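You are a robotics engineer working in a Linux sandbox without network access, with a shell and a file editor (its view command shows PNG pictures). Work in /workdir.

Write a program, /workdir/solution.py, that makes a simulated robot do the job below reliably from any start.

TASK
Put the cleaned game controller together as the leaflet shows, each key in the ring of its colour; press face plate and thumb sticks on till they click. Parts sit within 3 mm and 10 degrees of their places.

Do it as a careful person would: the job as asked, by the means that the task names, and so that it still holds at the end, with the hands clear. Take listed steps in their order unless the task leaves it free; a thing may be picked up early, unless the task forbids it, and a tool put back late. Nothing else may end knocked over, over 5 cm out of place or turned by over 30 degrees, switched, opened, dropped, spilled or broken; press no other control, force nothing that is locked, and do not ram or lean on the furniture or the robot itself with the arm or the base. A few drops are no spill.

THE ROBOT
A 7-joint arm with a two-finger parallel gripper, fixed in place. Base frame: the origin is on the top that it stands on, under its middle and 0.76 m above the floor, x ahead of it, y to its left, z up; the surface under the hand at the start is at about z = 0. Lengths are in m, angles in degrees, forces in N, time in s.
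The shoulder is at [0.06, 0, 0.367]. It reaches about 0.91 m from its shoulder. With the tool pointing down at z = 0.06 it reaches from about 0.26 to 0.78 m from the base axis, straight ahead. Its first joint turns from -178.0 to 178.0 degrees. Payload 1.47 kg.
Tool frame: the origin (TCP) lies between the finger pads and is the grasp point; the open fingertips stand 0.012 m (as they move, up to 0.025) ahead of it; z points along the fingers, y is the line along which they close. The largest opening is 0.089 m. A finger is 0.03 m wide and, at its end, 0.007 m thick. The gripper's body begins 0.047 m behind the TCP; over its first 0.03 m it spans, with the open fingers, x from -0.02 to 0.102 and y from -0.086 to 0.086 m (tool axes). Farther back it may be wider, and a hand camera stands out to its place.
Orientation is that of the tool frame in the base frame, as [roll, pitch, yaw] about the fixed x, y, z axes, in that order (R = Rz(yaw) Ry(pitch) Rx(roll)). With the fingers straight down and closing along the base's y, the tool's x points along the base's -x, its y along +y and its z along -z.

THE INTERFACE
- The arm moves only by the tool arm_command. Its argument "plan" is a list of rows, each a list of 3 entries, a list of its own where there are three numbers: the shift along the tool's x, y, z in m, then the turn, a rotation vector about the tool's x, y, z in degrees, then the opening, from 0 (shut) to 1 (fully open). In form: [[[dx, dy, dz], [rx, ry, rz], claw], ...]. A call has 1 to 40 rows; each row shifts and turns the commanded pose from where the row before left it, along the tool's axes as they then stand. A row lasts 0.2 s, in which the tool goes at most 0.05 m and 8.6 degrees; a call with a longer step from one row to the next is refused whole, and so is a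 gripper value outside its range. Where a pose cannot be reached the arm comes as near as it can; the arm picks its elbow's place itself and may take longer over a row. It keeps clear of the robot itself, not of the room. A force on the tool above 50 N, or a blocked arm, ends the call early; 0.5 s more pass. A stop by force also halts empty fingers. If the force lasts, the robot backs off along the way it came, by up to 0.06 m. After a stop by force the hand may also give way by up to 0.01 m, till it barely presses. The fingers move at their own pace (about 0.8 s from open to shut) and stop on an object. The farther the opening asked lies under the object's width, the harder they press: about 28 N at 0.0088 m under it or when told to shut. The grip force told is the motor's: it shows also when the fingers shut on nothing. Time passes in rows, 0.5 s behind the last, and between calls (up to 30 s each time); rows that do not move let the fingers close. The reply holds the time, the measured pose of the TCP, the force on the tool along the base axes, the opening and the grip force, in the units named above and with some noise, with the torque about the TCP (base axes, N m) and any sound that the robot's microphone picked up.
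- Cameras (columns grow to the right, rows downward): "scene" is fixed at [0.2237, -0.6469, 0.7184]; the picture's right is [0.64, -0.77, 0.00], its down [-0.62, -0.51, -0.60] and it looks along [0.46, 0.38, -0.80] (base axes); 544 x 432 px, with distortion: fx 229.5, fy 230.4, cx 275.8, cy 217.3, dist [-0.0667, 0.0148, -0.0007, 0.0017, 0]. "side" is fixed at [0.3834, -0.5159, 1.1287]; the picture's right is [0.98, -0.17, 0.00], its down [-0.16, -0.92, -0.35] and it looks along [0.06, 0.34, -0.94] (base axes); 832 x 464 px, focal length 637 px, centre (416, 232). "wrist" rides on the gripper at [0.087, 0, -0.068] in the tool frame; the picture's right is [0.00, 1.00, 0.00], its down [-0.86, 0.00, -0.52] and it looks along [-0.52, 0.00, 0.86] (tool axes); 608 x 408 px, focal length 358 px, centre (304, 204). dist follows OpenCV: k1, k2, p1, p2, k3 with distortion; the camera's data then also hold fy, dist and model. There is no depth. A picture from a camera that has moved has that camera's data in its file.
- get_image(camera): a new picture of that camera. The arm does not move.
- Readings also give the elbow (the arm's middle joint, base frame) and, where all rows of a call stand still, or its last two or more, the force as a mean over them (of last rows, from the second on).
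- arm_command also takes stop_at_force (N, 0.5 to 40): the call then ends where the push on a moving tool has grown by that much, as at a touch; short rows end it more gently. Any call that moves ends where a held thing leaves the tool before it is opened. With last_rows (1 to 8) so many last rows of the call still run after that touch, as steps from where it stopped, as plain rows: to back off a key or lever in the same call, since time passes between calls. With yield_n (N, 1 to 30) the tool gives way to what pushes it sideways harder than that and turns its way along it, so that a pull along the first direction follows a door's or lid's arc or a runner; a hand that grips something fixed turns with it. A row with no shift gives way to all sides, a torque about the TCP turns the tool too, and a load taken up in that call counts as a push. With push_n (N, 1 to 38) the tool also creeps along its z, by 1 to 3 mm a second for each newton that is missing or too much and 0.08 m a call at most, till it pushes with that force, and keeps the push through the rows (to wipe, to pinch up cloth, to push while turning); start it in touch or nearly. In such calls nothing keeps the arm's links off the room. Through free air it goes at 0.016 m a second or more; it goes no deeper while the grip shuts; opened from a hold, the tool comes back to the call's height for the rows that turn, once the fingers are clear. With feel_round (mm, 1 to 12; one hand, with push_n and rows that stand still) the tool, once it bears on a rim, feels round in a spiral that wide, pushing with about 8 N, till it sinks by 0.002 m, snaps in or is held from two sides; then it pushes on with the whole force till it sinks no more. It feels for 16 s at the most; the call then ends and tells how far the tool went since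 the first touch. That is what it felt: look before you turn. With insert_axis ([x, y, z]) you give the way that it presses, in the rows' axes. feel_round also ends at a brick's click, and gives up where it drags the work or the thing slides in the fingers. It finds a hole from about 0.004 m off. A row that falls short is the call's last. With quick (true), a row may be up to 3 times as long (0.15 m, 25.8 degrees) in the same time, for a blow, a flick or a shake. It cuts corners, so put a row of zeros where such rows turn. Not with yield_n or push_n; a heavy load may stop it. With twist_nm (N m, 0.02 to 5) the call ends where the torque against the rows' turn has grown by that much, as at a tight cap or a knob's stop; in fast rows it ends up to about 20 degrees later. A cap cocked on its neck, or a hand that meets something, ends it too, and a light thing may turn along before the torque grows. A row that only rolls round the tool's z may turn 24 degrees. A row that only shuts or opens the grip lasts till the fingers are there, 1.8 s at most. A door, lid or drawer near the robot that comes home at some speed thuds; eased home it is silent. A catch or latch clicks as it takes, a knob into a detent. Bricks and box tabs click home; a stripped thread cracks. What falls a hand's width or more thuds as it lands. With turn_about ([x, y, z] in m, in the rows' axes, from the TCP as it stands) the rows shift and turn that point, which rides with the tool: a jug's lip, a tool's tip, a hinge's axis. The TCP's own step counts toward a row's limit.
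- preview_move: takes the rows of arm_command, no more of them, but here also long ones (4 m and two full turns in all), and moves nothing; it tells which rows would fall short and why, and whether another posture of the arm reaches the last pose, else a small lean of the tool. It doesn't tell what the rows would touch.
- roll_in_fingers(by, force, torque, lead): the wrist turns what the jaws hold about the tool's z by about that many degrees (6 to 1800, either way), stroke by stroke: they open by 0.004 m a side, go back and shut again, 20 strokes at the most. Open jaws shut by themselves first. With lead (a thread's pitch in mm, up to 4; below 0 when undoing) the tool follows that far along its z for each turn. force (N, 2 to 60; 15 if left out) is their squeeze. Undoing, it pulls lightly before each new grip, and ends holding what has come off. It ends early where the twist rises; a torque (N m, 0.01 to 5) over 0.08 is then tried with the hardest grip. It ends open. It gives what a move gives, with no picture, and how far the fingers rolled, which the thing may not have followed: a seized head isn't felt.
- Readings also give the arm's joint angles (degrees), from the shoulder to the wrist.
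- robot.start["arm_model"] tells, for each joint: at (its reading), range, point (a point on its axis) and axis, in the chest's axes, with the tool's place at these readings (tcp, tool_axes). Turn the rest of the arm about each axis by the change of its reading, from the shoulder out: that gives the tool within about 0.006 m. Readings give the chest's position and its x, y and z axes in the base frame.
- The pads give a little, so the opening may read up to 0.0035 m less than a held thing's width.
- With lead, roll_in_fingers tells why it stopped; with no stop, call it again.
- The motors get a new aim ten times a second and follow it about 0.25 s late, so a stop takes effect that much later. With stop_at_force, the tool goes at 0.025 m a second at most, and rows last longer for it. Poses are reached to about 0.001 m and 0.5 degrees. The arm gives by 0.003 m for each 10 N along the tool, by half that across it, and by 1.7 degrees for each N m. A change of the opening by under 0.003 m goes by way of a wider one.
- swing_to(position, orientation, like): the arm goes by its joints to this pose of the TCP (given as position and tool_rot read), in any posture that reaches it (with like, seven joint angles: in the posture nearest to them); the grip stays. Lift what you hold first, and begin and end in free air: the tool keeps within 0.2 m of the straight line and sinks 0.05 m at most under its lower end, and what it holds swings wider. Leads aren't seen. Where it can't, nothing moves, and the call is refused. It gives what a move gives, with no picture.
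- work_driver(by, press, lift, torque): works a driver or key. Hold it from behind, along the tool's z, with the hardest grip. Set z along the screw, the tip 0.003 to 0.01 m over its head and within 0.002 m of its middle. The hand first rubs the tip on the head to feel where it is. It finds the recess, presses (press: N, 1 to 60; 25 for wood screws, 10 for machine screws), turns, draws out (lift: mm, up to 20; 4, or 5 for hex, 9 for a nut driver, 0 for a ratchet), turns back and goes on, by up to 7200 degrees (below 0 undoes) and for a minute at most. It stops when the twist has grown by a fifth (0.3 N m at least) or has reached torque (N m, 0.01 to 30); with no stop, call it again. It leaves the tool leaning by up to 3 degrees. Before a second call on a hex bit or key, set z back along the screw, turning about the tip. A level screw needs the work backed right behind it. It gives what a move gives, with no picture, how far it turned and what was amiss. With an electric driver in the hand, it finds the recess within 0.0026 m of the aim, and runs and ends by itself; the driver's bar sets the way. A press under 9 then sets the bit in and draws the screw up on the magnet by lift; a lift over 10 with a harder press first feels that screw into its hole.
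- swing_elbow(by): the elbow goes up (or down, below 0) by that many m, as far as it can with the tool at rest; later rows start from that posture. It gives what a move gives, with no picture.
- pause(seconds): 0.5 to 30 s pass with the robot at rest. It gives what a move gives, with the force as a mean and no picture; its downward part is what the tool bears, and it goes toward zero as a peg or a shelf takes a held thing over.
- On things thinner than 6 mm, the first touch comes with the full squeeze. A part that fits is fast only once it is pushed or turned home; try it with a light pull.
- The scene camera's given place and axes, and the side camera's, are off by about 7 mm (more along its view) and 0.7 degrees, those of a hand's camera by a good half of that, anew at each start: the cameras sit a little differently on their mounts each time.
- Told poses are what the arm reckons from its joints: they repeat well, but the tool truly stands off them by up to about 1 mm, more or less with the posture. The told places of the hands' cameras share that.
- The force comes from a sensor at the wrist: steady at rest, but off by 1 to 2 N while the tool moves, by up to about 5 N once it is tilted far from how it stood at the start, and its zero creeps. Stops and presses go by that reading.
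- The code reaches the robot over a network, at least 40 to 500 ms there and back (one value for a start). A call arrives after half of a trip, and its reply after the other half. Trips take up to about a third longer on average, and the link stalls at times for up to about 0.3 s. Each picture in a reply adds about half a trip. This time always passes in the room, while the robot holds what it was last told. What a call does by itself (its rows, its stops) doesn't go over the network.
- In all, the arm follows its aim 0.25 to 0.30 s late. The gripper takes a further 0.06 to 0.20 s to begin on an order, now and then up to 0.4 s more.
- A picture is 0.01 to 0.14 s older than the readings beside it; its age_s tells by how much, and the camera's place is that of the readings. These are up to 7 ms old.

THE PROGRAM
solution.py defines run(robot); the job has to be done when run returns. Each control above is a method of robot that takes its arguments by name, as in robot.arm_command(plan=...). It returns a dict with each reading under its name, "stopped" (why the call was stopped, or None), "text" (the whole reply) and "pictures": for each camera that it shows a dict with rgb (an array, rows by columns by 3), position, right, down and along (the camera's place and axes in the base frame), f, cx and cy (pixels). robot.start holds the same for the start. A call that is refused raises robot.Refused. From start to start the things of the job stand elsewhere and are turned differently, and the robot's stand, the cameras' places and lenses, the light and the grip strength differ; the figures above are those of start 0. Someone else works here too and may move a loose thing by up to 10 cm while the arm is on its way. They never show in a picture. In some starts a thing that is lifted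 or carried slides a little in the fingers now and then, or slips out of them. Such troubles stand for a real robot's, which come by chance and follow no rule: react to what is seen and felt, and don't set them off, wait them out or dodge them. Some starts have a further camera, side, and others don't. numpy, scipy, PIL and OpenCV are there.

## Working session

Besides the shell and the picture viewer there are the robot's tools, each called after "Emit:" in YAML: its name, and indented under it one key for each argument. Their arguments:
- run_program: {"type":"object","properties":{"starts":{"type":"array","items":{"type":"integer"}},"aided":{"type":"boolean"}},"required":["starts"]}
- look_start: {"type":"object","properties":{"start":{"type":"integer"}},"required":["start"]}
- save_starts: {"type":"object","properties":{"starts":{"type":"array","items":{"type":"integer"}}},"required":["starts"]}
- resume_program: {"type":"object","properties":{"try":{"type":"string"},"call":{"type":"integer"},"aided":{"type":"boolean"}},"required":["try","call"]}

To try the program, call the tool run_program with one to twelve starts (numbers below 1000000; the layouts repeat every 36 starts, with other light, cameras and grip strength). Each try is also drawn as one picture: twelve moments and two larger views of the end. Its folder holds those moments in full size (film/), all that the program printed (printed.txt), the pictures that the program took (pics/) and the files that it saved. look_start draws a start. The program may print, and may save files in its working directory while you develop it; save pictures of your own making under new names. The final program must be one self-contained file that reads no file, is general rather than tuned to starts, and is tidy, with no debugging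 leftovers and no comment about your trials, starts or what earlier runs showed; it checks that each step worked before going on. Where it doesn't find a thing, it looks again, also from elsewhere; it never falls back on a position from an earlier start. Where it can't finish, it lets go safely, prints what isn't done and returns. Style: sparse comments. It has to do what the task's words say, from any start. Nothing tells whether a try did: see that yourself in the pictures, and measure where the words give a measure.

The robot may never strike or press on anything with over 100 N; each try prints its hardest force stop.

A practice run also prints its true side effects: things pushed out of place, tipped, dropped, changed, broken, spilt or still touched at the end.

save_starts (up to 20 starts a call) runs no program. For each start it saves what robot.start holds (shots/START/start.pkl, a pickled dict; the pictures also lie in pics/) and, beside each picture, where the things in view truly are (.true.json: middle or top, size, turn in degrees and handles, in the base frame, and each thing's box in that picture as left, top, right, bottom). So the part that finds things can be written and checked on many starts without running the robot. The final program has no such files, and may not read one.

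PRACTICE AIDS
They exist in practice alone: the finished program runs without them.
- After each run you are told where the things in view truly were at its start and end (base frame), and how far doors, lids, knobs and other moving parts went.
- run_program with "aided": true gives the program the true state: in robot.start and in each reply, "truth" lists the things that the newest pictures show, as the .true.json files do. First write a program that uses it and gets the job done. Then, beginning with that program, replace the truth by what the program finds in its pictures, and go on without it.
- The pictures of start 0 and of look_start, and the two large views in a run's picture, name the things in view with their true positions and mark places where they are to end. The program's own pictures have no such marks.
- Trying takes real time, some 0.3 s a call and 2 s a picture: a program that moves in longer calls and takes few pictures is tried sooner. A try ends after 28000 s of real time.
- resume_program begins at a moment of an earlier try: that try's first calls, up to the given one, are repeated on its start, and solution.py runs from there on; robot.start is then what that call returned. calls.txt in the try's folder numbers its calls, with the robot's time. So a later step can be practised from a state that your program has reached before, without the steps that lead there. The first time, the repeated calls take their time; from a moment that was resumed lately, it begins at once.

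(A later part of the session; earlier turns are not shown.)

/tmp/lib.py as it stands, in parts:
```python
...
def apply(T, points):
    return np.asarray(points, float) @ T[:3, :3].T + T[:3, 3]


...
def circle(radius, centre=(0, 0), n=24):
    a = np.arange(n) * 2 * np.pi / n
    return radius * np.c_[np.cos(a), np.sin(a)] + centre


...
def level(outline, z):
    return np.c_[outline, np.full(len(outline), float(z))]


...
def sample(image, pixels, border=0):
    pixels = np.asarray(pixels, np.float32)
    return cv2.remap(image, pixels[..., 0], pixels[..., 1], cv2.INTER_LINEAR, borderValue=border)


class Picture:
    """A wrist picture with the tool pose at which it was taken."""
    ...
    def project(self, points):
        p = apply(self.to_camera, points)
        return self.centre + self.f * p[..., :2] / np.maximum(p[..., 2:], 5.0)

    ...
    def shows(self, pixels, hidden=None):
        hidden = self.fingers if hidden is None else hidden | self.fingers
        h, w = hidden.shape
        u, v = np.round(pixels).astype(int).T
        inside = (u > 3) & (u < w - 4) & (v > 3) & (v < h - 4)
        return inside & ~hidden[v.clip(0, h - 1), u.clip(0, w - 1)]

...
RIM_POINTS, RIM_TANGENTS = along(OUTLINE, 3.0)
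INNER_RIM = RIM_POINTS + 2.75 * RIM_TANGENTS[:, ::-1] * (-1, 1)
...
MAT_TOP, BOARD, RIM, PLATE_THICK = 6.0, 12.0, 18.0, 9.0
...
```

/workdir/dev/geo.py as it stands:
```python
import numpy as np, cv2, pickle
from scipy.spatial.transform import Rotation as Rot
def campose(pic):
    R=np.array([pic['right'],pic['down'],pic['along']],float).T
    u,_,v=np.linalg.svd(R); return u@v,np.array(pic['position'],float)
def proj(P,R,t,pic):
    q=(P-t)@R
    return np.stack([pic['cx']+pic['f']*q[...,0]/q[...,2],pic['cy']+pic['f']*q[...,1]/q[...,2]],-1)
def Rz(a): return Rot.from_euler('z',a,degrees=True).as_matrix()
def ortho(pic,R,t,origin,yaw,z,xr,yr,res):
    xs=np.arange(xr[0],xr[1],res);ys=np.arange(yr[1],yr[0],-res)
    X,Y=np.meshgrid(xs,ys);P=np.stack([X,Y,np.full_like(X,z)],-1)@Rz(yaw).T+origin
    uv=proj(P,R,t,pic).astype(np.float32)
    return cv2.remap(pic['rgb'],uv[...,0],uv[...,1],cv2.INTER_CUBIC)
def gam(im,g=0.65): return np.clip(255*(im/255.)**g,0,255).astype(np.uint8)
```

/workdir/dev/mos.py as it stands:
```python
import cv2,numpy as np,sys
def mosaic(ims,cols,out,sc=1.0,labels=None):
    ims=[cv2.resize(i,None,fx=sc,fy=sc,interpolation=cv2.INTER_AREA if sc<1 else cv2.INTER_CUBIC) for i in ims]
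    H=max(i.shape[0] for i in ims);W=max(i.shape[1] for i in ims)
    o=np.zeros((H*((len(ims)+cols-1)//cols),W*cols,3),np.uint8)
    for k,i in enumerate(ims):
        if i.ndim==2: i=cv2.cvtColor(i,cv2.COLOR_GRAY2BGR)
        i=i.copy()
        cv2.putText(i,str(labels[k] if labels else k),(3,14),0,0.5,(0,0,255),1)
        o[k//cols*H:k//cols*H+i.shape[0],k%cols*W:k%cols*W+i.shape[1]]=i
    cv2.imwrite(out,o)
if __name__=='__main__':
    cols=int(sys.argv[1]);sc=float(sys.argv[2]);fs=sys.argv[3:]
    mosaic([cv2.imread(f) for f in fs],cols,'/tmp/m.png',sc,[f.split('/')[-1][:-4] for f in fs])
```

Emit:
run_program:
  starts: [0,2,9,10,13,18,21,22,23,28,29,35]
  aided: true

```text
start 0: the program ran to its end; ended at 115 s after 98 calls; force stops 0; side effects: none; picture: runs/013_start0/film.png
truly, at the start (base frame, m): rumble motor middle [0.274, -0.212, 0.007], turned -74.0 degrees; rumble motor middle [0.434, -0.219, 0.013], turned -41.0 degrees; orange battery middle [0.52, -0.173, 0.013], turned 45.0 degrees; yellow push key middle [0.442, -0.338, 0.01], turned 103.0 degrees; red push key middle [0.491, -0.209, 0.016], turned -60.0 degrees; green push key middle [0.413, -0.319, 0.01], turned -33.0 degrees; blue push key middle [0.423, -0.168, 0.016], turned -45.0 degrees; cross key middle [0.474, -0.256, 0.016], turned 115.0 degrees; face plate middle [0.22, 0.117, 0.011], turned -45.0 degrees; thumb stick middle [0.571, -0.125, 0.018], turned 170.0 degrees; thumb stick middle [0.498, -0.144, 0.018], turned 75.0 degrees; controller shell middle [0.349, -0.011, 0.022], turned -45.0 degrees; blue work mat middle [0.354, -0.007, 0.008], turned -45.0 degrees; kitchen scale tare button middle [0.675, -0.11, 0.019], slid to -0.0 (shut 0.0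, open 0.002); measuring jug middle [0.516, 0.163, 0.073], turned -35.0 degrees; kitchen scale middle [0.697, -0.01, 0.009], turned -45.0 degrees
truly, at the end (base frame, m): rumble motor middle [0.274, -0.212, 0.007], turned -74.0 degrees; rumble motor middle [0.434, -0.219, 0.013], turned -41.0 degrees; orange battery middle [0.52, -0.173, 0.013], turned 45.0 degrees; yellow push key middle [0.442, -0.338, 0.01], turned 103.0 degrees; red push key middle [0.491, -0.209, 0.016], turned -60.0 degrees; green push key middle [0.413, -0.319, 0.01], turned -33.0 degrees; blue push key middle [0.423, -0.168, 0.016], turned -45.0 degrees; cross key middle [0.474, -0.256, 0.016], turned 115.0 degrees; face plate middle [0.22, 0.117, 0.011], turned -45.0 degrees; thumb stick middle [0.571, -0.125, 0.018], turned 170.0 degrees; thumb stick middle [0.543, -0.118, 0.014], turned 122.0 degrees; controller shell middle [0.349, -0.011, 0.022], turned -45.0 degrees; blue work mat middle [0.354, -0.007, 0.008], turned -45.0 degrees; kitchen scale middle [0.697, -0.01, 0.009], turned -45.0 degrees; controller leaflet middle [0.742, -0.318, 0.133], turned -45.0 degrees; measuring jug middle [0.516, 0.163, 0.073], turned -35.0 degrees
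truly, parts that move: kitchen scale tare button slides from 0 (shut) to 2 (open) mm: -0 at the start, -0 to -0 on the way, -0 at the end; right bench drawer slides from 0 (shut) to 310 (open) mm: 0 at the start, 0 to 0 on the way, 0 at the end; left bench drawer slides from 0 (shut) to 310 (open) mm: 0 at the start, 0 to 0 on the way, 0 at the end
shell 0.68 0.99 [-7.8  4.1  1.8  0.   0.1  1.1]
mount 6 [-0.93  0.11  1.96 -0.14 -0.16  0.12  1.51 -1.5   0.23 -0.13] 1.0
REFUSED [ 16.   2.  23. 166.  64.  12.   7.] [-15.  24.  78. 167. 105. -29. 166.]

start 2: the program ran to its end; ended at 106 s after 88 calls; force stops 0; side effects: none; picture: runs/013_start2/film.png
truly, at the start (base frame, m): rumble motor middle [0.648, -0.264, 0.013], turned 56.0 degrees; rumble motor middle [0.528, -0.397, 0.007], turned -167.0 degrees; orange battery middle [0.628, -0.341, 0.01], turned 76.0 degrees; yellow push key middle [0.437, -0.33, 0.01], turned 6.0 degrees; red push key middle [0.296, 0.011, 0.016], turned 179.0 degrees; green push key middle [0.671, -0.355, 0.01], turned -142.0 degrees; blue push key middle [0.479, 0.078, 0.016], turned 1.0 degrees; cross key middle [0.728, -0.17, 0.016], turned -133.0 degrees; face plate middle [0.362, 0.046, 0.011], turned -45.0 degrees; thumb stick middle [0.636, -0.213, 0.018], turned 167.0 degrees; thumb stick middle [0.717, -0.211, 0.018], turned -44.0 degrees; controller shell middle [0.491, -0.082, 0.022], turned -45.0 degrees; blue work mat middle [0.495, -0.078, 0.008], turned -45.0 degrees
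truly, at the end (base frame, m): rumble motor middle [0.648, -0.264, 0.013], turned 56.0 degrees; rumble motor middle [0.528, -0.397, 0.007], turned -167.0 degrees; orange battery middle [0.628, -0.341, 0.01], turned 76.0 degrees; yellow push key middle [0.437, -0.33, 0.01], turned 6.0 degrees; red push key middle [0.296, 0.011, 0.016], turned 179.0 degrees; green push key middle [0.671, -0.355, 0.01], turned -142.0 degrees; blue push key middle [0.479, 0.078, 0.016], turned 1.0 degrees; cross key middle [0.728, -0.17, 0.016], turned -133.0 degrees; face plate middle [0.362, 0.046, 0.011], turned -45.0 degrees; thumb stick middle [0.636, -0.213, 0.018], turned 167.0 degrees; thumb stick middle [0.717, -0.211, 0.018], turned -44.0 degrees; kitchen scale tare button middle [0.816, -0.181, 0.019], slid to -0.0 (shut 0.0, open 0.002); kitchen scale middle [0.838, -0.081, 0.009], turned -45.0 degrees; controller shell middle [0.491, -0.082, 0.022], turned -45.0 degrees; blue work mat middle [0.495, -0.078, 0.008], turned -45.0 degrees; controller leaflet middle [0.884, -0.389, 0.133], turned -45.0 degrees
truly, parts that move: right bench drawer slides from 0 (shut) to 310 (open) mm: 0 at the start, 0 to 0 on the way, 0 at the end; kitchen scale tare button slides from 0 (shut) to 2 (open) mm: -0 at the start, -0 to -0 on the way, -0 at the end
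shell 0.66 1.0 [-0.5  5.2  3.4 -0.3  0.3  1.5]
mount 6 [ 1.26 -1.79  3.   -0.41  0.19  0.59  0.59  2.57  0.53 -0.46] 1.5

start 9: the program ran to its end; ended at 125 s after 94 calls; force stops 0; side effects: none; picture: runs/013_start9/film.png
truly, at the start (base frame, m): 
truly, at the end (base frame, m): rumble motor middle [0.233, 0.365, 0.013], turned -24.0 degrees; rumble motor middle [0.678, 0.175, 0.007], turned 112.0 degrees; orange battery middle [0.621, 0.282, 0.013], turned 66.0 degrees; yellow push key middle [0.598, 0.156, 0.01], turned -45.0 degrees; red push key middle [0.507, 0.125, 0.01], turned 175.0 degrees; green push key middle [0.666, 0.289, 0.016], turned -60.0 degrees; blue push key middle [0.277, 0.208, 0.016], turned 58.0 degrees; cross key middle [0.649, 0.362, 0.016], turned -80.0 degrees; face plate middle [0.223, 0.289, 0.011], turned 0.0 degrees; thumb stick middle [0.703, 0.13, 0.012], turned 168.0 degrees; thumb stick middle [0.602, 0.385, 0.018], turned -168.0 degrees; kitchen scale tare button middle [0.705, 0.449, 0.019], slid to -0.0 (shut 0.0, open 0.002); kitchen scale middle [0.65, 0.535, 0.009], turned 0.0 degrees; controller shell middle [0.405, 0.289, 0.022], turned 0.0 degrees; blue work mat middle [0.405, 0.295, 0.008], turned 0.0 degrees; measuring jug middle [0.4, 0.53, 0.073], turned 10.0 degrees
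truly, parts that move: right bench drawer slides from 0 (shut) to 310 (open) mm: 0 at the start, 0 to 0 on the way, 0 at the end; kitchen scale tare button slides from 0 (shut) to 2 (open) mm: -0 at the start, -0 to -0 on the way, -0 at the end; left bench drawer slides from 0 (shut) to 310 (open) mm: 0 at the start, 0 to 0 on the way, 0 at the end
shell 0.74 0.93 [ 7.5  0.7 -2.8  0.2  0.2 -0.3]
mount 6 [-4.81 -2.41 -4.25 -0.2  -0.3  -0.24 -2.44 -5.84  1.13  0.13] 2.6

start 10: the program ran to its end; ended at 134 s after 90 calls; force stops 0; side effects: none; picture: runs/013_start10/film.png
truly, at the start (base frame, m): 
truly, at the end (base frame, m): rumble motor middle [0.483, -0.277, 0.007], turned -158.0 degrees; rumble motor middle [0.515, -0.331, 0.007], turned -36.0 degrees; orange battery middle [0.645, -0.262, 0.013], turned -118.0 degrees; yellow push key middle [0.715, -0.149, 0.016], turned 158.0 degrees; red push key middle [0.589, -0.407, 0.006], turned 135.0 degrees; green push key middle [0.571, -0.281, 0.016], turned 50.0 degrees; blue push key middle [0.651, -0.208, 0.016], turned 60.0 degrees; cross key middle [0.705, -0.2, 0.016], turned -45.0 degrees; face plate middle [0.362, 0.047, 0.011], turned -45.0 degrees; thumb stick middle [0.633, -0.131, 0.018], turned -45.0 degrees; thumb stick middle [0.735, -0.178, 0.018], turned 38.0 degrees; kitchen scale tare button middle [0.816, -0.181, 0.019], slid to -0.0 (shut 0.0, open 0.002); kitchen scale middle [0.838, -0.081, 0.009], turned -45.0 degrees; controller shell middle [0.491, -0.082, 0.022], turned -45.0 degrees; blue work mat middle [0.495, -0.078, 0.008], turned -45.0 degrees; measuring jug middle [0.658, 0.092, 0.073], turned -35.0 degrees
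truly, parts that move: kitchen scale tare button slides from 0 (shut) to 2 (open) mm: -0 at the start, -0 to -0 on the way, -0 at the end; left bench drawer slides from 0 (shut) to 310 (open) mm: 0 at the start, 0 to 0 on the way, 0 at the end
shell 0.64 0.96 [-2.7 -1.7  4.5  0.   0.   1.3]
mount 6 [-2.5  -2.7   3.15 -0.11  0.07  0.22 -2.07 -1.36  0.54 -0.27] 1.1

start 13: the program ran to its end; ended at 109 s after 93 calls; force stops 0; side effects: none; picture: runs/013_start13/film.png
truly, at the start (base frame, m): rumble motor middle [0.54, -0.25, 0.013], turned 82.0 degrees; rumble motor middle [0.522, -0.201, 0.013], turned -79.0 degrees; orange battery middle [0.274, -0.261, 0.007], turned 142.0 degrees; yellow push key middle [0.453, -0.341, 0.01], turned 7.0 degrees; red push key middle [0.455, -0.258, 0.016], turned 98.0 degrees; green push key middle [0.465, -0.293, 0.01], turned -28.0 degrees; blue push key middle [0.556, -0.342, 0.01], turned -6.0 degrees; cross key middle [0.612, -0.155, 0.016], turned -49.0 degrees; face plate middle [0.256, 0.082, 0.011], turned -45.0 degrees; thumb stick middle [0.499, -0.269, 0.018], turned 175.0 degrees; thumb stick middle [0.602, -0.109, 0.018], turned 128.0 degrees
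truly, at the end (base frame, m): rumble motor middle [0.54, -0.25, 0.013], turned 82.0 degrees; rumble motor middle [0.522, -0.201, 0.013], turned -79.0 degrees; orange battery middle [0.274, -0.261, 0.007], turned 142.0 degrees; yellow push key middle [0.453, -0.341, 0.01], turned 7.0 degrees; red push key middle [0.455, -0.258, 0.016], turned 98.0 degrees; green push key middle [0.465, -0.293, 0.01], turned -28.0 degrees; blue push key middle [0.556, -0.342, 0.01], turned -6.0 degrees; cross key middle [0.612, -0.155, 0.016], turned -49.0 degrees; face plate middle [0.256, 0.082, 0.011], turned -45.0 degrees; thumb stick middle [0.499, -0.269, 0.018], turned 175.0 degrees; thumb stick middle [0.602, -0.109, 0.018], turned 128.0 degrees; kitchen scale tare button middle [0.71, -0.146, 0.019], slid to -0.0 (shut 0.0, open 0.002); kitchen scale middle [0.732, -0.046, 0.009], turned -45.0 degrees; controller shell middle [0.384, -0.047, 0.022], turned -45.0 degrees; blue work mat middle [0.389, -0.042, 0.008], turned -45.0 degrees; measuring jug middle [0.552, 0.127, 0.073], turned -35.0 degrees
truly, parts that move: right bench drawer slides from 0 (shut) to 310 (open) mm: 0 at the start, 0 to 0 on the way, 0 at the end; kitchen scale tare button slides from 0 (shut) to 2 (open) mm: -0 at the start, -0 to -0 on the way, -0 at the end; left bench drawer slides from 0 (shut) to 310 (open) mm: 0 at the start, 0 to 0 on the way, 0 at the end
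shell 0.67 0.99 [ 5.6  4.4 -1.1  0.2  0.2  1.2]
mount 6 [-3.   -4.99 -2.78  0.03 -0.32 -0.05 -1.62 -7.01  0.48 -0.03] 1.5

start 18: the program ran to its end; ended at 132 s after 103 calls; force stops 0; side effects: none; picture: runs/013_start18/film.png
truly, at the start (base frame, m): rumble motor middle [0.211, -0.448, 0.013], turned -146.0 degrees; rumble motor middle [0.245, -0.496, 0.013], turned -10.0 degrees; orange battery middle [0.084, -0.472, 0.007], turned 170.0 degrees; yellow push key middle [0.241, -0.465, 0.016], turned 162.0 degrees; red push key middle [0.06, -0.518, 0.01], turned 19.0 degrees; green push key middle [0.342, -0.52, 0.016], turned -136.0 degrees; blue push key middle [0.079, -0.405, 0.01], turned 97.0 degrees; cross key middle [0.307, -0.49, 0.016], turned -90.0 degrees; face plate middle [0.239, -0.073, 0.011], turned -90.0 degrees; thumb stick middle [0.085, -0.293, 0.012], turned -112.0 degrees; thumb stick middle [0.164, -0.482, 0.018], turned -140.0 degrees; measuring jug middle [0.48, -0.25, 0.073], turned -80.0 degrees; controller shell middle [0.239, -0.255, 0.022], turned -90.0 degrees; blue work mat middle [0.245, -0.255, 0.008], turned -90.0 degrees; kitchen scale tare button middle [0.399, -0.555, 0.019], slid to -0.0 (shut 0.0, open 0.002); kitchen scale middle [0.485, -0.5, 0.009], turned -90.0 degrees
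truly, at the end (base frame, m): rumble motor middle [0.211, -0.448, 0.013], turned -146.0 degrees; rumble motor middle [0.245, -0.496, 0.013], turned -10.0 degrees; orange battery middle [0.084, -0.472, 0.007], turned 170.0 degrees; yellow push key middle [0.241, -0.465, 0.016], turned 162.0 degrees; red push key middle [0.06, -0.518, 0.01], turned 19.0 degrees; green push key middle [0.342, -0.52, 0.016], turned -136.0 degrees; blue push key middle [0.079, -0.405, 0.01], turned 97.0 degrees; cross key middle [0.307, -0.49, 0.016], turned -90.0 degrees; face plate middle [0.239, -0.073, 0.011], turned -90.0 degrees; thumb stick middle [0.085, -0.293, 0.012], turned -112.0 degrees; thumb stick middle [0.164, -0.482, 0.018], turned -140.0 degrees; controller shell middle [0.239, -0.255, 0.022], turned -90.0 degrees; blue work mat middle [0.245, -0.255, 0.008], turned -90.0 degrees; kitchen scale tare button middle [0.399, -0.555, 0.019], slid to -0.0 (shut 0.0, open 0.002); controller leaflet middle [0.299, -0.75, 0.133], turned -90.0 degrees; kitchen scale middle [0.485, -0.5, 0.009], turned -90.0 degrees
truly, parts that move: kitchen scale tare button slides from 0 (shut) to 2 (open) mm: -0 at the start, -0 to -0 on the way, -0 at the end
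shell 0.77 0.92 [ 2.5  0.3  0.6 -0.2  0.1  0.5]
mount 6 [-1.54  1.1   0.82 -0.2   0.14  0.43  2.17 -0.16  0.09 -0.41] 1.8
REFUSED [-46.   6.  38. 165.  52.  14.  83.] [-93.  16.  81. 165. 125. -15.   5.]

start 21: the program ran to its end; ended at 123 s after 89 calls; force stops 0; side effects: none; picture: runs/013_start21/film.png
truly, at the start (base frame, m): rumble motor middle [0.555, -0.138, 0.013], turned -45.0 degrees; rumble motor middle [0.572, -0.203, 0.013], turned 24.0 degrees; orange battery middle [0.619, -0.181, 0.013], turned 174.0 degrees; yellow push key middle [0.597, -0.297, 0.01], turned -97.0 degrees; red push key middle [0.36, -0.256, 0.01], turned 169.0 degrees; green push key middle [0.591, -0.404, 0.01], turned -50.0 degrees; blue push key middle [0.559, -0.314, 0.01], turned 111.0 degrees; cross key middle [0.67, -0.165, 0.016], turned -45.0 degrees; face plate middle [0.326, 0.082, 0.011], turned -45.0 degrees; thumb stick middle [0.375, 0.156, 0.018], turned 124.0 degrees; thumb stick middle [0.38, -0.192, 0.012], turned 60.0 degrees; controller shell middle [0.455, -0.047, 0.022], turned -45.0 degrees; blue work mat middle [0.46, -0.042, 0.008], turned -45.0 degrees; measuring jug middle [0.622, 0.127, 0.073], turned -35.0 degrees; orange hand weight middle [0.421, 0.03, 0.745], turned -45.0 degrees; red work mat middle [0.457, 0.114, 0.723], turned -45.0 degrees
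truly, at the end (base frame, m): 
truly, parts that move: right bench drawer slides from 0 (shut) to 310 (open) mm: 0 at the start, 0 to 0 on the way, 0 at the end; kitchen scale tare button slides from 0 (shut) to 2 (open) mm: -0 at the start, -0 to -0 on the way, -0 at the end; left bench drawer slides from 0 (shut) to 310 (open) mm: 0 at the start, 0 to 0 on the way, 0 at the end
shell 0.68 0.99 [-10.9  -2.2   4.   -0.    0.3   0.8]
mount 6 [-2.23  2.75  4.7  -0.18 -0.02 -0.09  5.21 -0.43  0.02  0.15] 1.2

start 22: the program ran to its end; ended at 152 s after 108 calls; force stops 0; side effects: none; picture: runs/013_start22/film.png
truly, at the start (base frame, m): 
truly, at the end (base frame, m): rumble motor middle [0.545, -0.245, 0.013], turned 44.0 degrees; rumble motor middle [0.547, -0.172, 0.013], turned -12.0 degrees; orange battery middle [0.344, -0.302, 0.007], turned -62.0 degrees; yellow push key middle [0.578, -0.322, 0.01], turned -45.0 degrees; red push key middle [0.459, -0.29, 0.005], turned 135.0 degrees; green push key middle [0.586, -0.019, 0.01], turned -29.0 degrees; blue push key middle [0.463, -0.238, 0.016], turned -102.0 degrees; cross key middle [0.442, -0.389, 0.01], turned 58.0 degrees; face plate middle [0.256, 0.082, 0.011], turned -45.0 degrees; thumb stick middle [0.603, -0.148, 0.018], turned -23.0 degrees; thumb stick middle [0.593, -0.202, 0.018], turned -174.0 degrees; kitchen scale tare button middle [0.71, -0.146, 0.019], slid to -0.0 (shut 0.0, open 0.002); blue work mat middle [0.389, -0.042, 0.008], turned -45.0 degrees; controller shell middle [0.384, -0.047, 0.022], turned -45.0 degrees; controller leaflet middle [0.778, -0.354, 0.133], turned -45.0 degrees; kitchen scale middle [0.732, -0.046, 0.009], turned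 -45.0 degrees
truly, parts that move: right bench drawer slides from 0 (shut) to 310 (open) mm: 0 at the start, 0 to 0 on the way, 0 at the end; kitchen scale tare button slides from 0 (shut) to 2 (open) mm: -0 at the start, -0 to -0 on the way, -0 at the end
shell 0.64 0.68 [-1.6 -5.1 -0.3 -0.  -0.   1.2]
mount 6 [ 0.15 -0.84 -1.71  0.32  0.22  0.18  0.43  2.43  0.49 -0.12] 1.8

start 23: the program ran to its end; ended at 115 s after 95 calls; force stops 0; side effects: none; picture: runs/013_start23/film.png
truly, at the start (base frame, m): 
truly, at the end (base frame, m): rumble motor middle [0.555, -0.208, 0.013], turned -45.0 degrees; rumble motor middle [0.6, -0.315, 0.013], turned 89.0 degrees; orange battery middle [0.619, -0.426, 0.007], turned -62.0 degrees; yellow push key middle [0.324, -0.343, 0.01], turned -140.0 degrees; red push key middle [0.39, -0.418, 0.01], turned 107.0 degrees; green push key middle [0.563, -0.358, 0.016], turned 117.0 degrees; blue push key middle [0.603, -0.376, 0.005], turned -135.0 degrees; cross key middle [0.67, -0.235, 0.016], turned -45.0 degrees; face plate middle [0.348, 0.062, 0.011], turned 119.0 degrees; thumb stick middle [0.637, -0.207, 0.018], turned -60.0 degrees; thumb stick middle [0.68, -0.19, 0.018], turned -106.0 degrees; kitchen scale tare button middle [0.781, -0.216, 0.019], slid to -0.0 (shut 0.0, open 0.002); kitchen scale middle [0.803, -0.117, 0.009], turned -45.0 degrees; controller shell middle [0.455, -0.117, 0.022], turned -45.0 degrees; blue work mat middle [0.46, -0.113, 0.008], turned -45.0 degrees; measuring jug middle [0.622, 0.057, 0.073], turned -35.0 degrees
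truly, parts that move: kitchen scale tare button slides from 0 (shut) to 2 (open) mm: -0 at the start, -0 to -0 on the way, -0 at the end
shell 0.64 0.91 [  0.8 -13.5  -2.5   0.1  -0.3   1.1]
mount 6 [ 4.17 -2.58 -3.56  0.16 -0.2   0.04 -1.25  5.32  0.12 -0.2 ] 1.2

start 28: the program ran to its end; ended at 113 s after 89 calls; force stops 0; side effects: none; picture: runs/013_start28/film.png
truly, at the start (base frame, m): rumble motor middle [0.484, -0.067, 0.013], turned -45.0 degrees; rumble motor middle [0.225, 0.075, 0.013], turned -24.0 degrees; orange battery middle [0.533, -0.222, 0.011], turned -86.0 degrees; yellow push key middle [0.523, -0.171, 0.016], turned 163.0 degrees; red push key middle [0.607, 0.082, 0.01], turned 117.0 degrees; green push key middle [0.493, -0.244, 0.01], turned 78.0 degrees; blue push key middle [0.444, -0.181, 0.016], turned 125.0 degrees; cross key middle [0.622, -0.093, 0.016], turned 98.0 degrees; face plate middle [0.256, 0.153, 0.011], turned -45.0 degrees; thumb stick middle [0.527, -0.025, 0.018], turned -45.0 degrees; thumb stick middle [0.496, -0.139, 0.018], turned 110.0 degrees; right bench drawer middle [0.486, -0.348, -0.127], slid to 0.0 (shut 0.0, open 0.31); controller shell middle [0.384, 0.024, 0.022], turned -45.0 degrees; controller leaflet middle [0.778, -0.283, 0.133], turned -45.0 degrees; blue work mat middle [0.389, 0.028, 0.008], turned -45.0 degrees
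truly, at the end (base frame, m): rumble motor middle [0.484, -0.067, 0.013], turned -45.0 degrees; rumble motor middle [0.225, 0.075, 0.013], turned -24.0 degrees; orange battery middle [0.533, -0.222, 0.011], turned -86.0 degrees; yellow push key middle [0.523, -0.171, 0.016], turned 163.0 degrees; red push key middle [0.607, 0.082, 0.01], turned 117.0 degrees; green push key middle [0.493, -0.244, 0.01], turned 78.0 degrees; blue push key middle [0.444, -0.181, 0.016], turned 125.0 degrees; cross key middle [0.622, -0.093, 0.016], turned 98.0 degrees; face plate middle [0.256, 0.153, 0.011], turned -45.0 degrees; thumb stick middle [0.527, -0.025, 0.018], turned -45.0 degrees; thumb stick middle [0.496, -0.139, 0.018], turned 110.0 degrees; controller shell middle [0.384, 0.024, 0.022], turned -45.0 degrees; blue work mat middle [0.389, 0.028, 0.008], turned -45.0 degrees; kitchen scale tare button middle [0.71, -0.075, 0.019], slid to -0.0 (shut 0.0, open 0.002); kitchen scale middle [0.732, 0.025, 0.009], turned -45.0 degrees; right bench drawer middle [0.486, -0.348, -0.127], slid to 0.0 (shut 0.0, open 0.31)
truly, parts that move: right bench drawer slides from 0 (shut) to 310 (open) mm: 0 at the start, 0 to 0 on the way, 0 at the end; kitchen scale tare button slides from 0 (shut) to 2 (open) mm: -0 at the start, -0 to -0 on the way, -0 at the end
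shell 0.68 0.98 [ 1.3  1.1  2.4 -0.2 -0.1  1.1]
mount 6 [ 2.18 -0.16  2.08 -0.06  0.12  0.19 -2.46  2.12  0.21 -0.13] 1.8

start 29: the program ran to its end; ended at 110 s after 87 calls; force stops 0; side effects: none; picture: runs/013_start29/film.png
truly, at the start (base frame, m): rumble motor middle [0.451, -0.325, 0.013], turned -116.0 degrees; rumble motor middle [0.377, -0.41, 0.007], turned 103.0 degrees; orange battery middle [0.555, -0.279, 0.013], turned 45.0 degrees; yellow push key middle [0.429, -0.364, 0.01], turned -71.0 degrees; red push key middle [0.587, -0.196, 0.016], turned 93.0 degrees; green push key middle [0.539, -0.471, 0.01], turned -94.0 degrees; blue push key middle [0.284, -0.307, 0.01], turned 28.0 degrees; cross key middle [0.599, -0.235, 0.016], turned -45.0 degrees; face plate middle [0.256, 0.011, 0.011], turned -45.0 degrees; thumb stick middle [0.508, -0.271, 0.018], turned -45.0 degrees; thumb stick middle [0.493, -0.368, 0.018], turned -112.0 degrees; controller shell middle [0.384, -0.118, 0.022], turned -45.0 degrees; blue work mat middle [0.389, -0.113, 0.008], turned -45.0 degrees; measuring jug middle [0.552, 0.057, 0.073], turned -35.0 degrees; kitchen scale tare button middle [0.71, -0.216, 0.019], slid to -0.0 (shut 0.0, open 0.002)
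truly, at the end (base frame, m): rumble motor middle [0.451, -0.325, 0.013], turned -116.0 degrees; rumble motor middle [0.377, -0.41, 0.007], turned 103.0 degrees; orange battery middle [0.555, -0.279, 0.013], turned 45.0 degrees; yellow push key middle [0.429, -0.364, 0.01], turned -71.0 degrees; red push key middle [0.587, -0.196, 0.016], turned 93.0 degrees; green push key middle [0.539, -0.471, 0.01], turned -94.0 degrees; blue push key middle [0.284, -0.307, 0.01], turned 28.0 degrees; cross key middle [0.599, -0.235, 0.016], turned -45.0 degrees; face plate middle [0.256, 0.011, 0.011], turned -45.0 degrees; thumb stick middle [0.553, -0.222, 0.014], turned -164.0 degrees; thumb stick middle [0.493, -0.368, 0.018], turned -112.0 degrees; right bench drawer middle [0.486, -0.489, -0.127], slid to 0.0 (shut 0.0, open 0.31); controller leaflet middle [0.778, -0.424, 0.133], turned -45.0 degrees; controller shell middle [0.384, -0.118, 0.022], turned -45.0 degrees; blue work mat middle [0.389, -0.113, 0.008], turned -45.0 degrees; kitchen scale middle [0.732, -0.117, 0.009], turned -45.0 degrees
truly, parts that move: kitchen scale tare button slides from 0 (shut) to 2 (open) mm: -0 at the start, -0 to -0 on the way, -0 at the end; right bench drawer slides from 0 (shut) to 310 (open) mm: 0 at the start, 0 to 0 on the way, 0 at the end; left bench drawer slides from 0 (shut) to 310 (open) mm: 0 at the start, 0 to 0 on the way, 0 at the end
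shell 0.64 1.0 [-1.8  3.7 -1.2  0.4  0.1  0.5]
mount 6 [-0.42  0.43 -1.18 -0.09 -0.43 -0.56  0.82 -2.3   0.01  0.48] 1.5
REFUSED [-17.   0.  25. 165.  63.  17.  -4.] [-42.  15.  73. 168. 108. -21. 151.]
TROUBLE face plate no clear way for the hand

start 35: the program ran to its end; ended at 158 s after 101 calls; force stops 0; side effects: none; picture: runs/013_start35/film.png
truly, at the start (base frame, m): rumble motor middle [0.222, -0.057, 0.013], turned 26.0 degrees; rumble motor middle [0.283, -0.369, 0.007], turned -100.0 degrees; orange battery middle [0.514, -0.278, 0.013], turned 29.0 degrees; yellow push key middle [0.441, -0.344, 0.005], turned -49.0 degrees; red push key middle [0.274, -0.293, 0.01], turned -83.0 degrees; green push key middle [0.557, -0.233, 0.016], turned 47.0 degrees; blue push key middle [0.363, -0.378, 0.01], turned 65.0 degrees; cross key middle [0.613, -0.207, 0.016], turned -9.0 degrees; face plate middle [0.256, 0.011, 0.011], turned -45.0 degrees; thumb stick middle [0.391, -0.322, 0.012], turned 152.0 degrees; thumb stick middle [0.384, -0.417, 0.012], turned -8.0 degrees
truly, at the end (base frame, m): rumble motor middle [0.222, -0.057, 0.013], turned 26.0 degrees; rumble motor middle [0.283, -0.369, 0.007], turned -100.0 degrees; orange battery middle [0.514, -0.278, 0.013], turned 29.0 degrees; yellow push key middle [0.441, -0.344, 0.005], turned -49.0 degrees; red push key middle [0.274, -0.293, 0.01], turned -83.0 degrees; green push key middle [0.557, -0.233, 0.016], turned 47.0 degrees; blue push key middle [0.363, -0.378, 0.01], turned 65.0 degrees; cross key middle [0.613, -0.207, 0.016], turned -9.0 degrees; face plate middle [0.256, 0.011, 0.011], turned -45.0 degrees; thumb stick middle [0.391, -0.322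, 0.012], turned 152.0 degrees; thumb stick middle [0.384, -0.417, 0.012], turned -8.0 degrees; right bench drawer middle [0.486, -0.489, -0.127], slid to 0.0 (shut 0.0, open 0.31); blue work mat middle [0.389, -0.113, 0.008], turned -45.0 degrees; controller shell middle [0.384, -0.118, 0.022], turned -45.0 degrees; controller leaflet middle [0.778, -0.424, 0.133], turned -45.0 degrees
truly, parts that move: right bench drawer slides from 0 (shut) to 310 (open) mm: 0 at the start, 0 to 0 on the way, 0 at the end; kitchen scale tare button slides from 0 (shut) to 2 (open) mm: -0 at the start, -0 to -0 on the way, -0 at the end; left bench drawer slides from 0 (shut) to 310 (open) mm: 0 at the start, 0 to 0 on the way, 0 at the end
shell 0.65 0.96 [-6.7 -3.4 11.2  0.   0.1  0.9]
mount 5 [-0.57  1.8  11.66 -0.26  0.02 -0.11  5.46  0.06  0.47  0.12] 1.2
```

```bash
cd /workdir && cat > dev/data.py <<'E'
import sys; sys.path[:0]=['/tmp','/workdir/dev']
from lib import *
import pickle,glob,time
from mos import mosaic
from geo import gam
np.set_printoptions(suppress=True,precision=2,linewidth=200)
RUNS=['007_start12']+sorted(p.split('/')[-1] for p in glob.glob('/workdir/runs/013_start*'))
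def load(r):
    D=pickle.load(open(f'/workdir/runs/{r}/log.pkl','rb'))
    for e in D['log']: e['pic']=Picture(e['data'],e['tool'],e['opening'],D['mount'])
    return D
def parts(e): return [t for t in e['truth'] if any(w in t['name'] for w in ('key','motor','stick','battery'))]
E
cat > dev/colours.py <<'E'
from data import *
rows={}
for r in RUNS:
    D=load(r); w=[]
    for e in D['log'][1:7]:
        p=e['pic']; px=p.project(apply(D['shell'],level((RIM_POINTS+INNER_RIM)/2,RIM))); px=px[p.shows(px)]
        w.append(np.median(sample(p.rgb,px[None])[0],0))
    white=np.median(w,0); print(r,white,np.array(w)[:,1])
    def add(n,c): l=np.log(c+8)-np.log(white+8); rows.setdefault(n,[]).append((l[0]-l[1],l[2]-l[1],l[1]))
    for e in D['log'][7:]:
        p=e['pic']
        for t in parts(e):
            c=np.array(t['centre'])*1000; 
            if 'stick' in t['name'] or 'motor' in t['name']: c[2]+= (11 if 'stick' in t['name'] else 6)
            px=p.project(c)[None]
            if p.shows(px)[0]:
                g=px+np.array([(i,j) for i in (-3,0,3) for j in (-3,0,3)]); add(t['name'],np.median(sample(p.rgb,g[None])[0],0))
        for n,q in (('mat',(110,0,0)),('mat',(230,20,0)),('table',(100,-140,-6)),('table',(270,-160,-6)),('rack',(182,-59,5)),('table',(100,140,-6))):
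            px=p.project(apply(D['shell'],q))[None]
            if p.shows(px)[0]: add(n,sample(cv2.blur(p.rgb,(5,5)),px[None])[0,0])
im=np.full((900,1800,3),255,np.uint8)
col={'rumble motor':(200,0,200),'orange battery':(0,140,255),'yellow push key':(0,200,200),'red push key':(0,0,255),'green push key':(0,160,0),'blue push key':(255,0,0),'cross key':(0,0,0),'thumb stick':(90,90,0),'mat':(255,200,100),'table':(130,180,200),'rack':(150,150,150)}
for n,v in rows.items():
    v=np.array(v); print(n,len(v),np.percentile(v,[2,50,98],axis=0).T.round(2).tolist())
    for a,b,l in v:
        cv2.circle(im,(int(400+a*300),int(350-b*300)),2,col[n],-1); cv2.circle(im,(int(1400+(b-a)*250),int(200-l*250)),2,col[n],-1)
cv2.imwrite('/tmp/m.png',im)
E
cat src/[a-z]_*.py > /tmp/lib.py; cd dev && python3 colours.py
```

```text
007_start12 [116.   122.15 128.94] [159.74 147.05 117.62 121.17 122.66 121.65]
013_start0 [124.64 123.38 117.95] [187.28 125.92 117.16 137.38 120.83 120.19]
013_start10 [105.57 106.83  98.37] [106.   106.66 117.82 106.7  106.96 176.63]
013_start13 [110.61 111.24 105.72] [184.77 111.44  99.   103.44 112.05 111.04]
013_start18 [110.42 106.04  99.85] [152.73 115.53  98.81 101.85 107.03 105.05]
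013_start2 [105.9  106.04 102.67] [160.26  98.59 107.73 109.18 104.35  95.95]
013_start21 [105.19 106.88 105.28] [170.06 108.3   97.66 113.1  105.45  99.03]
013_start22 [130.62 130.   121.71] [128.44 129.5  130.5  115.09 144.18 193.79]
013_start23 [124.7  128.94 132.  ] [119.86 130.7  122.09 127.18 131.22 155.78]
013_start28 [ 96.82 100.1  100.88] [157.79 101.91  90.91 104.07  93.84  98.29]
013_start29 [ 95.21 100.51 101.28] [149.2  102.35  98.67  97.84 109.34  97.01]
013_start35 [120.56 120.04 116.49] [196.75 127.38 104.02 120.54 119.55 106.3 ]
013_start9 [115.38 115.88 110.81] [112.82 103.07 130.02 118.93 109.45 186.39]
rumble motor 244 [[-0.08, 0.01, 0.03], [-0.1, -0.02, 0.1], [-0.6, 0.19, 0.83]]
orange battery 131 [[0.21, 0.41, 0.47], [-1.33, -0.84, -0.19], [-0.95, -0.07, 0.47]]
yellow push key 144 [[0.11, 0.17, 0.21], [-1.36, -1.07, -0.58], [-0.74, -0.26, 0.46]]
red push key 100 [[0.59, 0.86, 1.04], [-0.2, -0.09, 0.04], [-1.61, -1.12, -0.16]]
mat 245 [[-0.3, -0.28, 0.46], [-1.12, 0.27, 0.29], [-1.26, -0.42, -0.12]]
table 314 [[0.02, 0.05, 0.07], [-0.19, -0.12, -0.04], [-0.37, 0.29, 0.6]]
rack 156 [[-0.05, -0.02, 0.0], [0.02, 0.05, 0.09], [-1.19, -0.63, -0.18]]
blue push key 130 [[-0.51, -0.36, -0.24], [0.31, 0.47, 0.57], [-1.19, -0.65, 0.0]]
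cross key 114 [[-0.2, -0.07, -0.01], [0.04, 0.16, 0.31], [-2.22, -1.02, -0.11]]
thumb stick 233 [[-0.12, -0.07, 0.01], [0.03, 0.14, 0.22], [-1.45, -0.83, -0.01]]
green push key 129 [[-0.8, -0.64, -0.47], [-0.61, -0.53, -0.36], [-0.98, -0.46, 0.09]]
```

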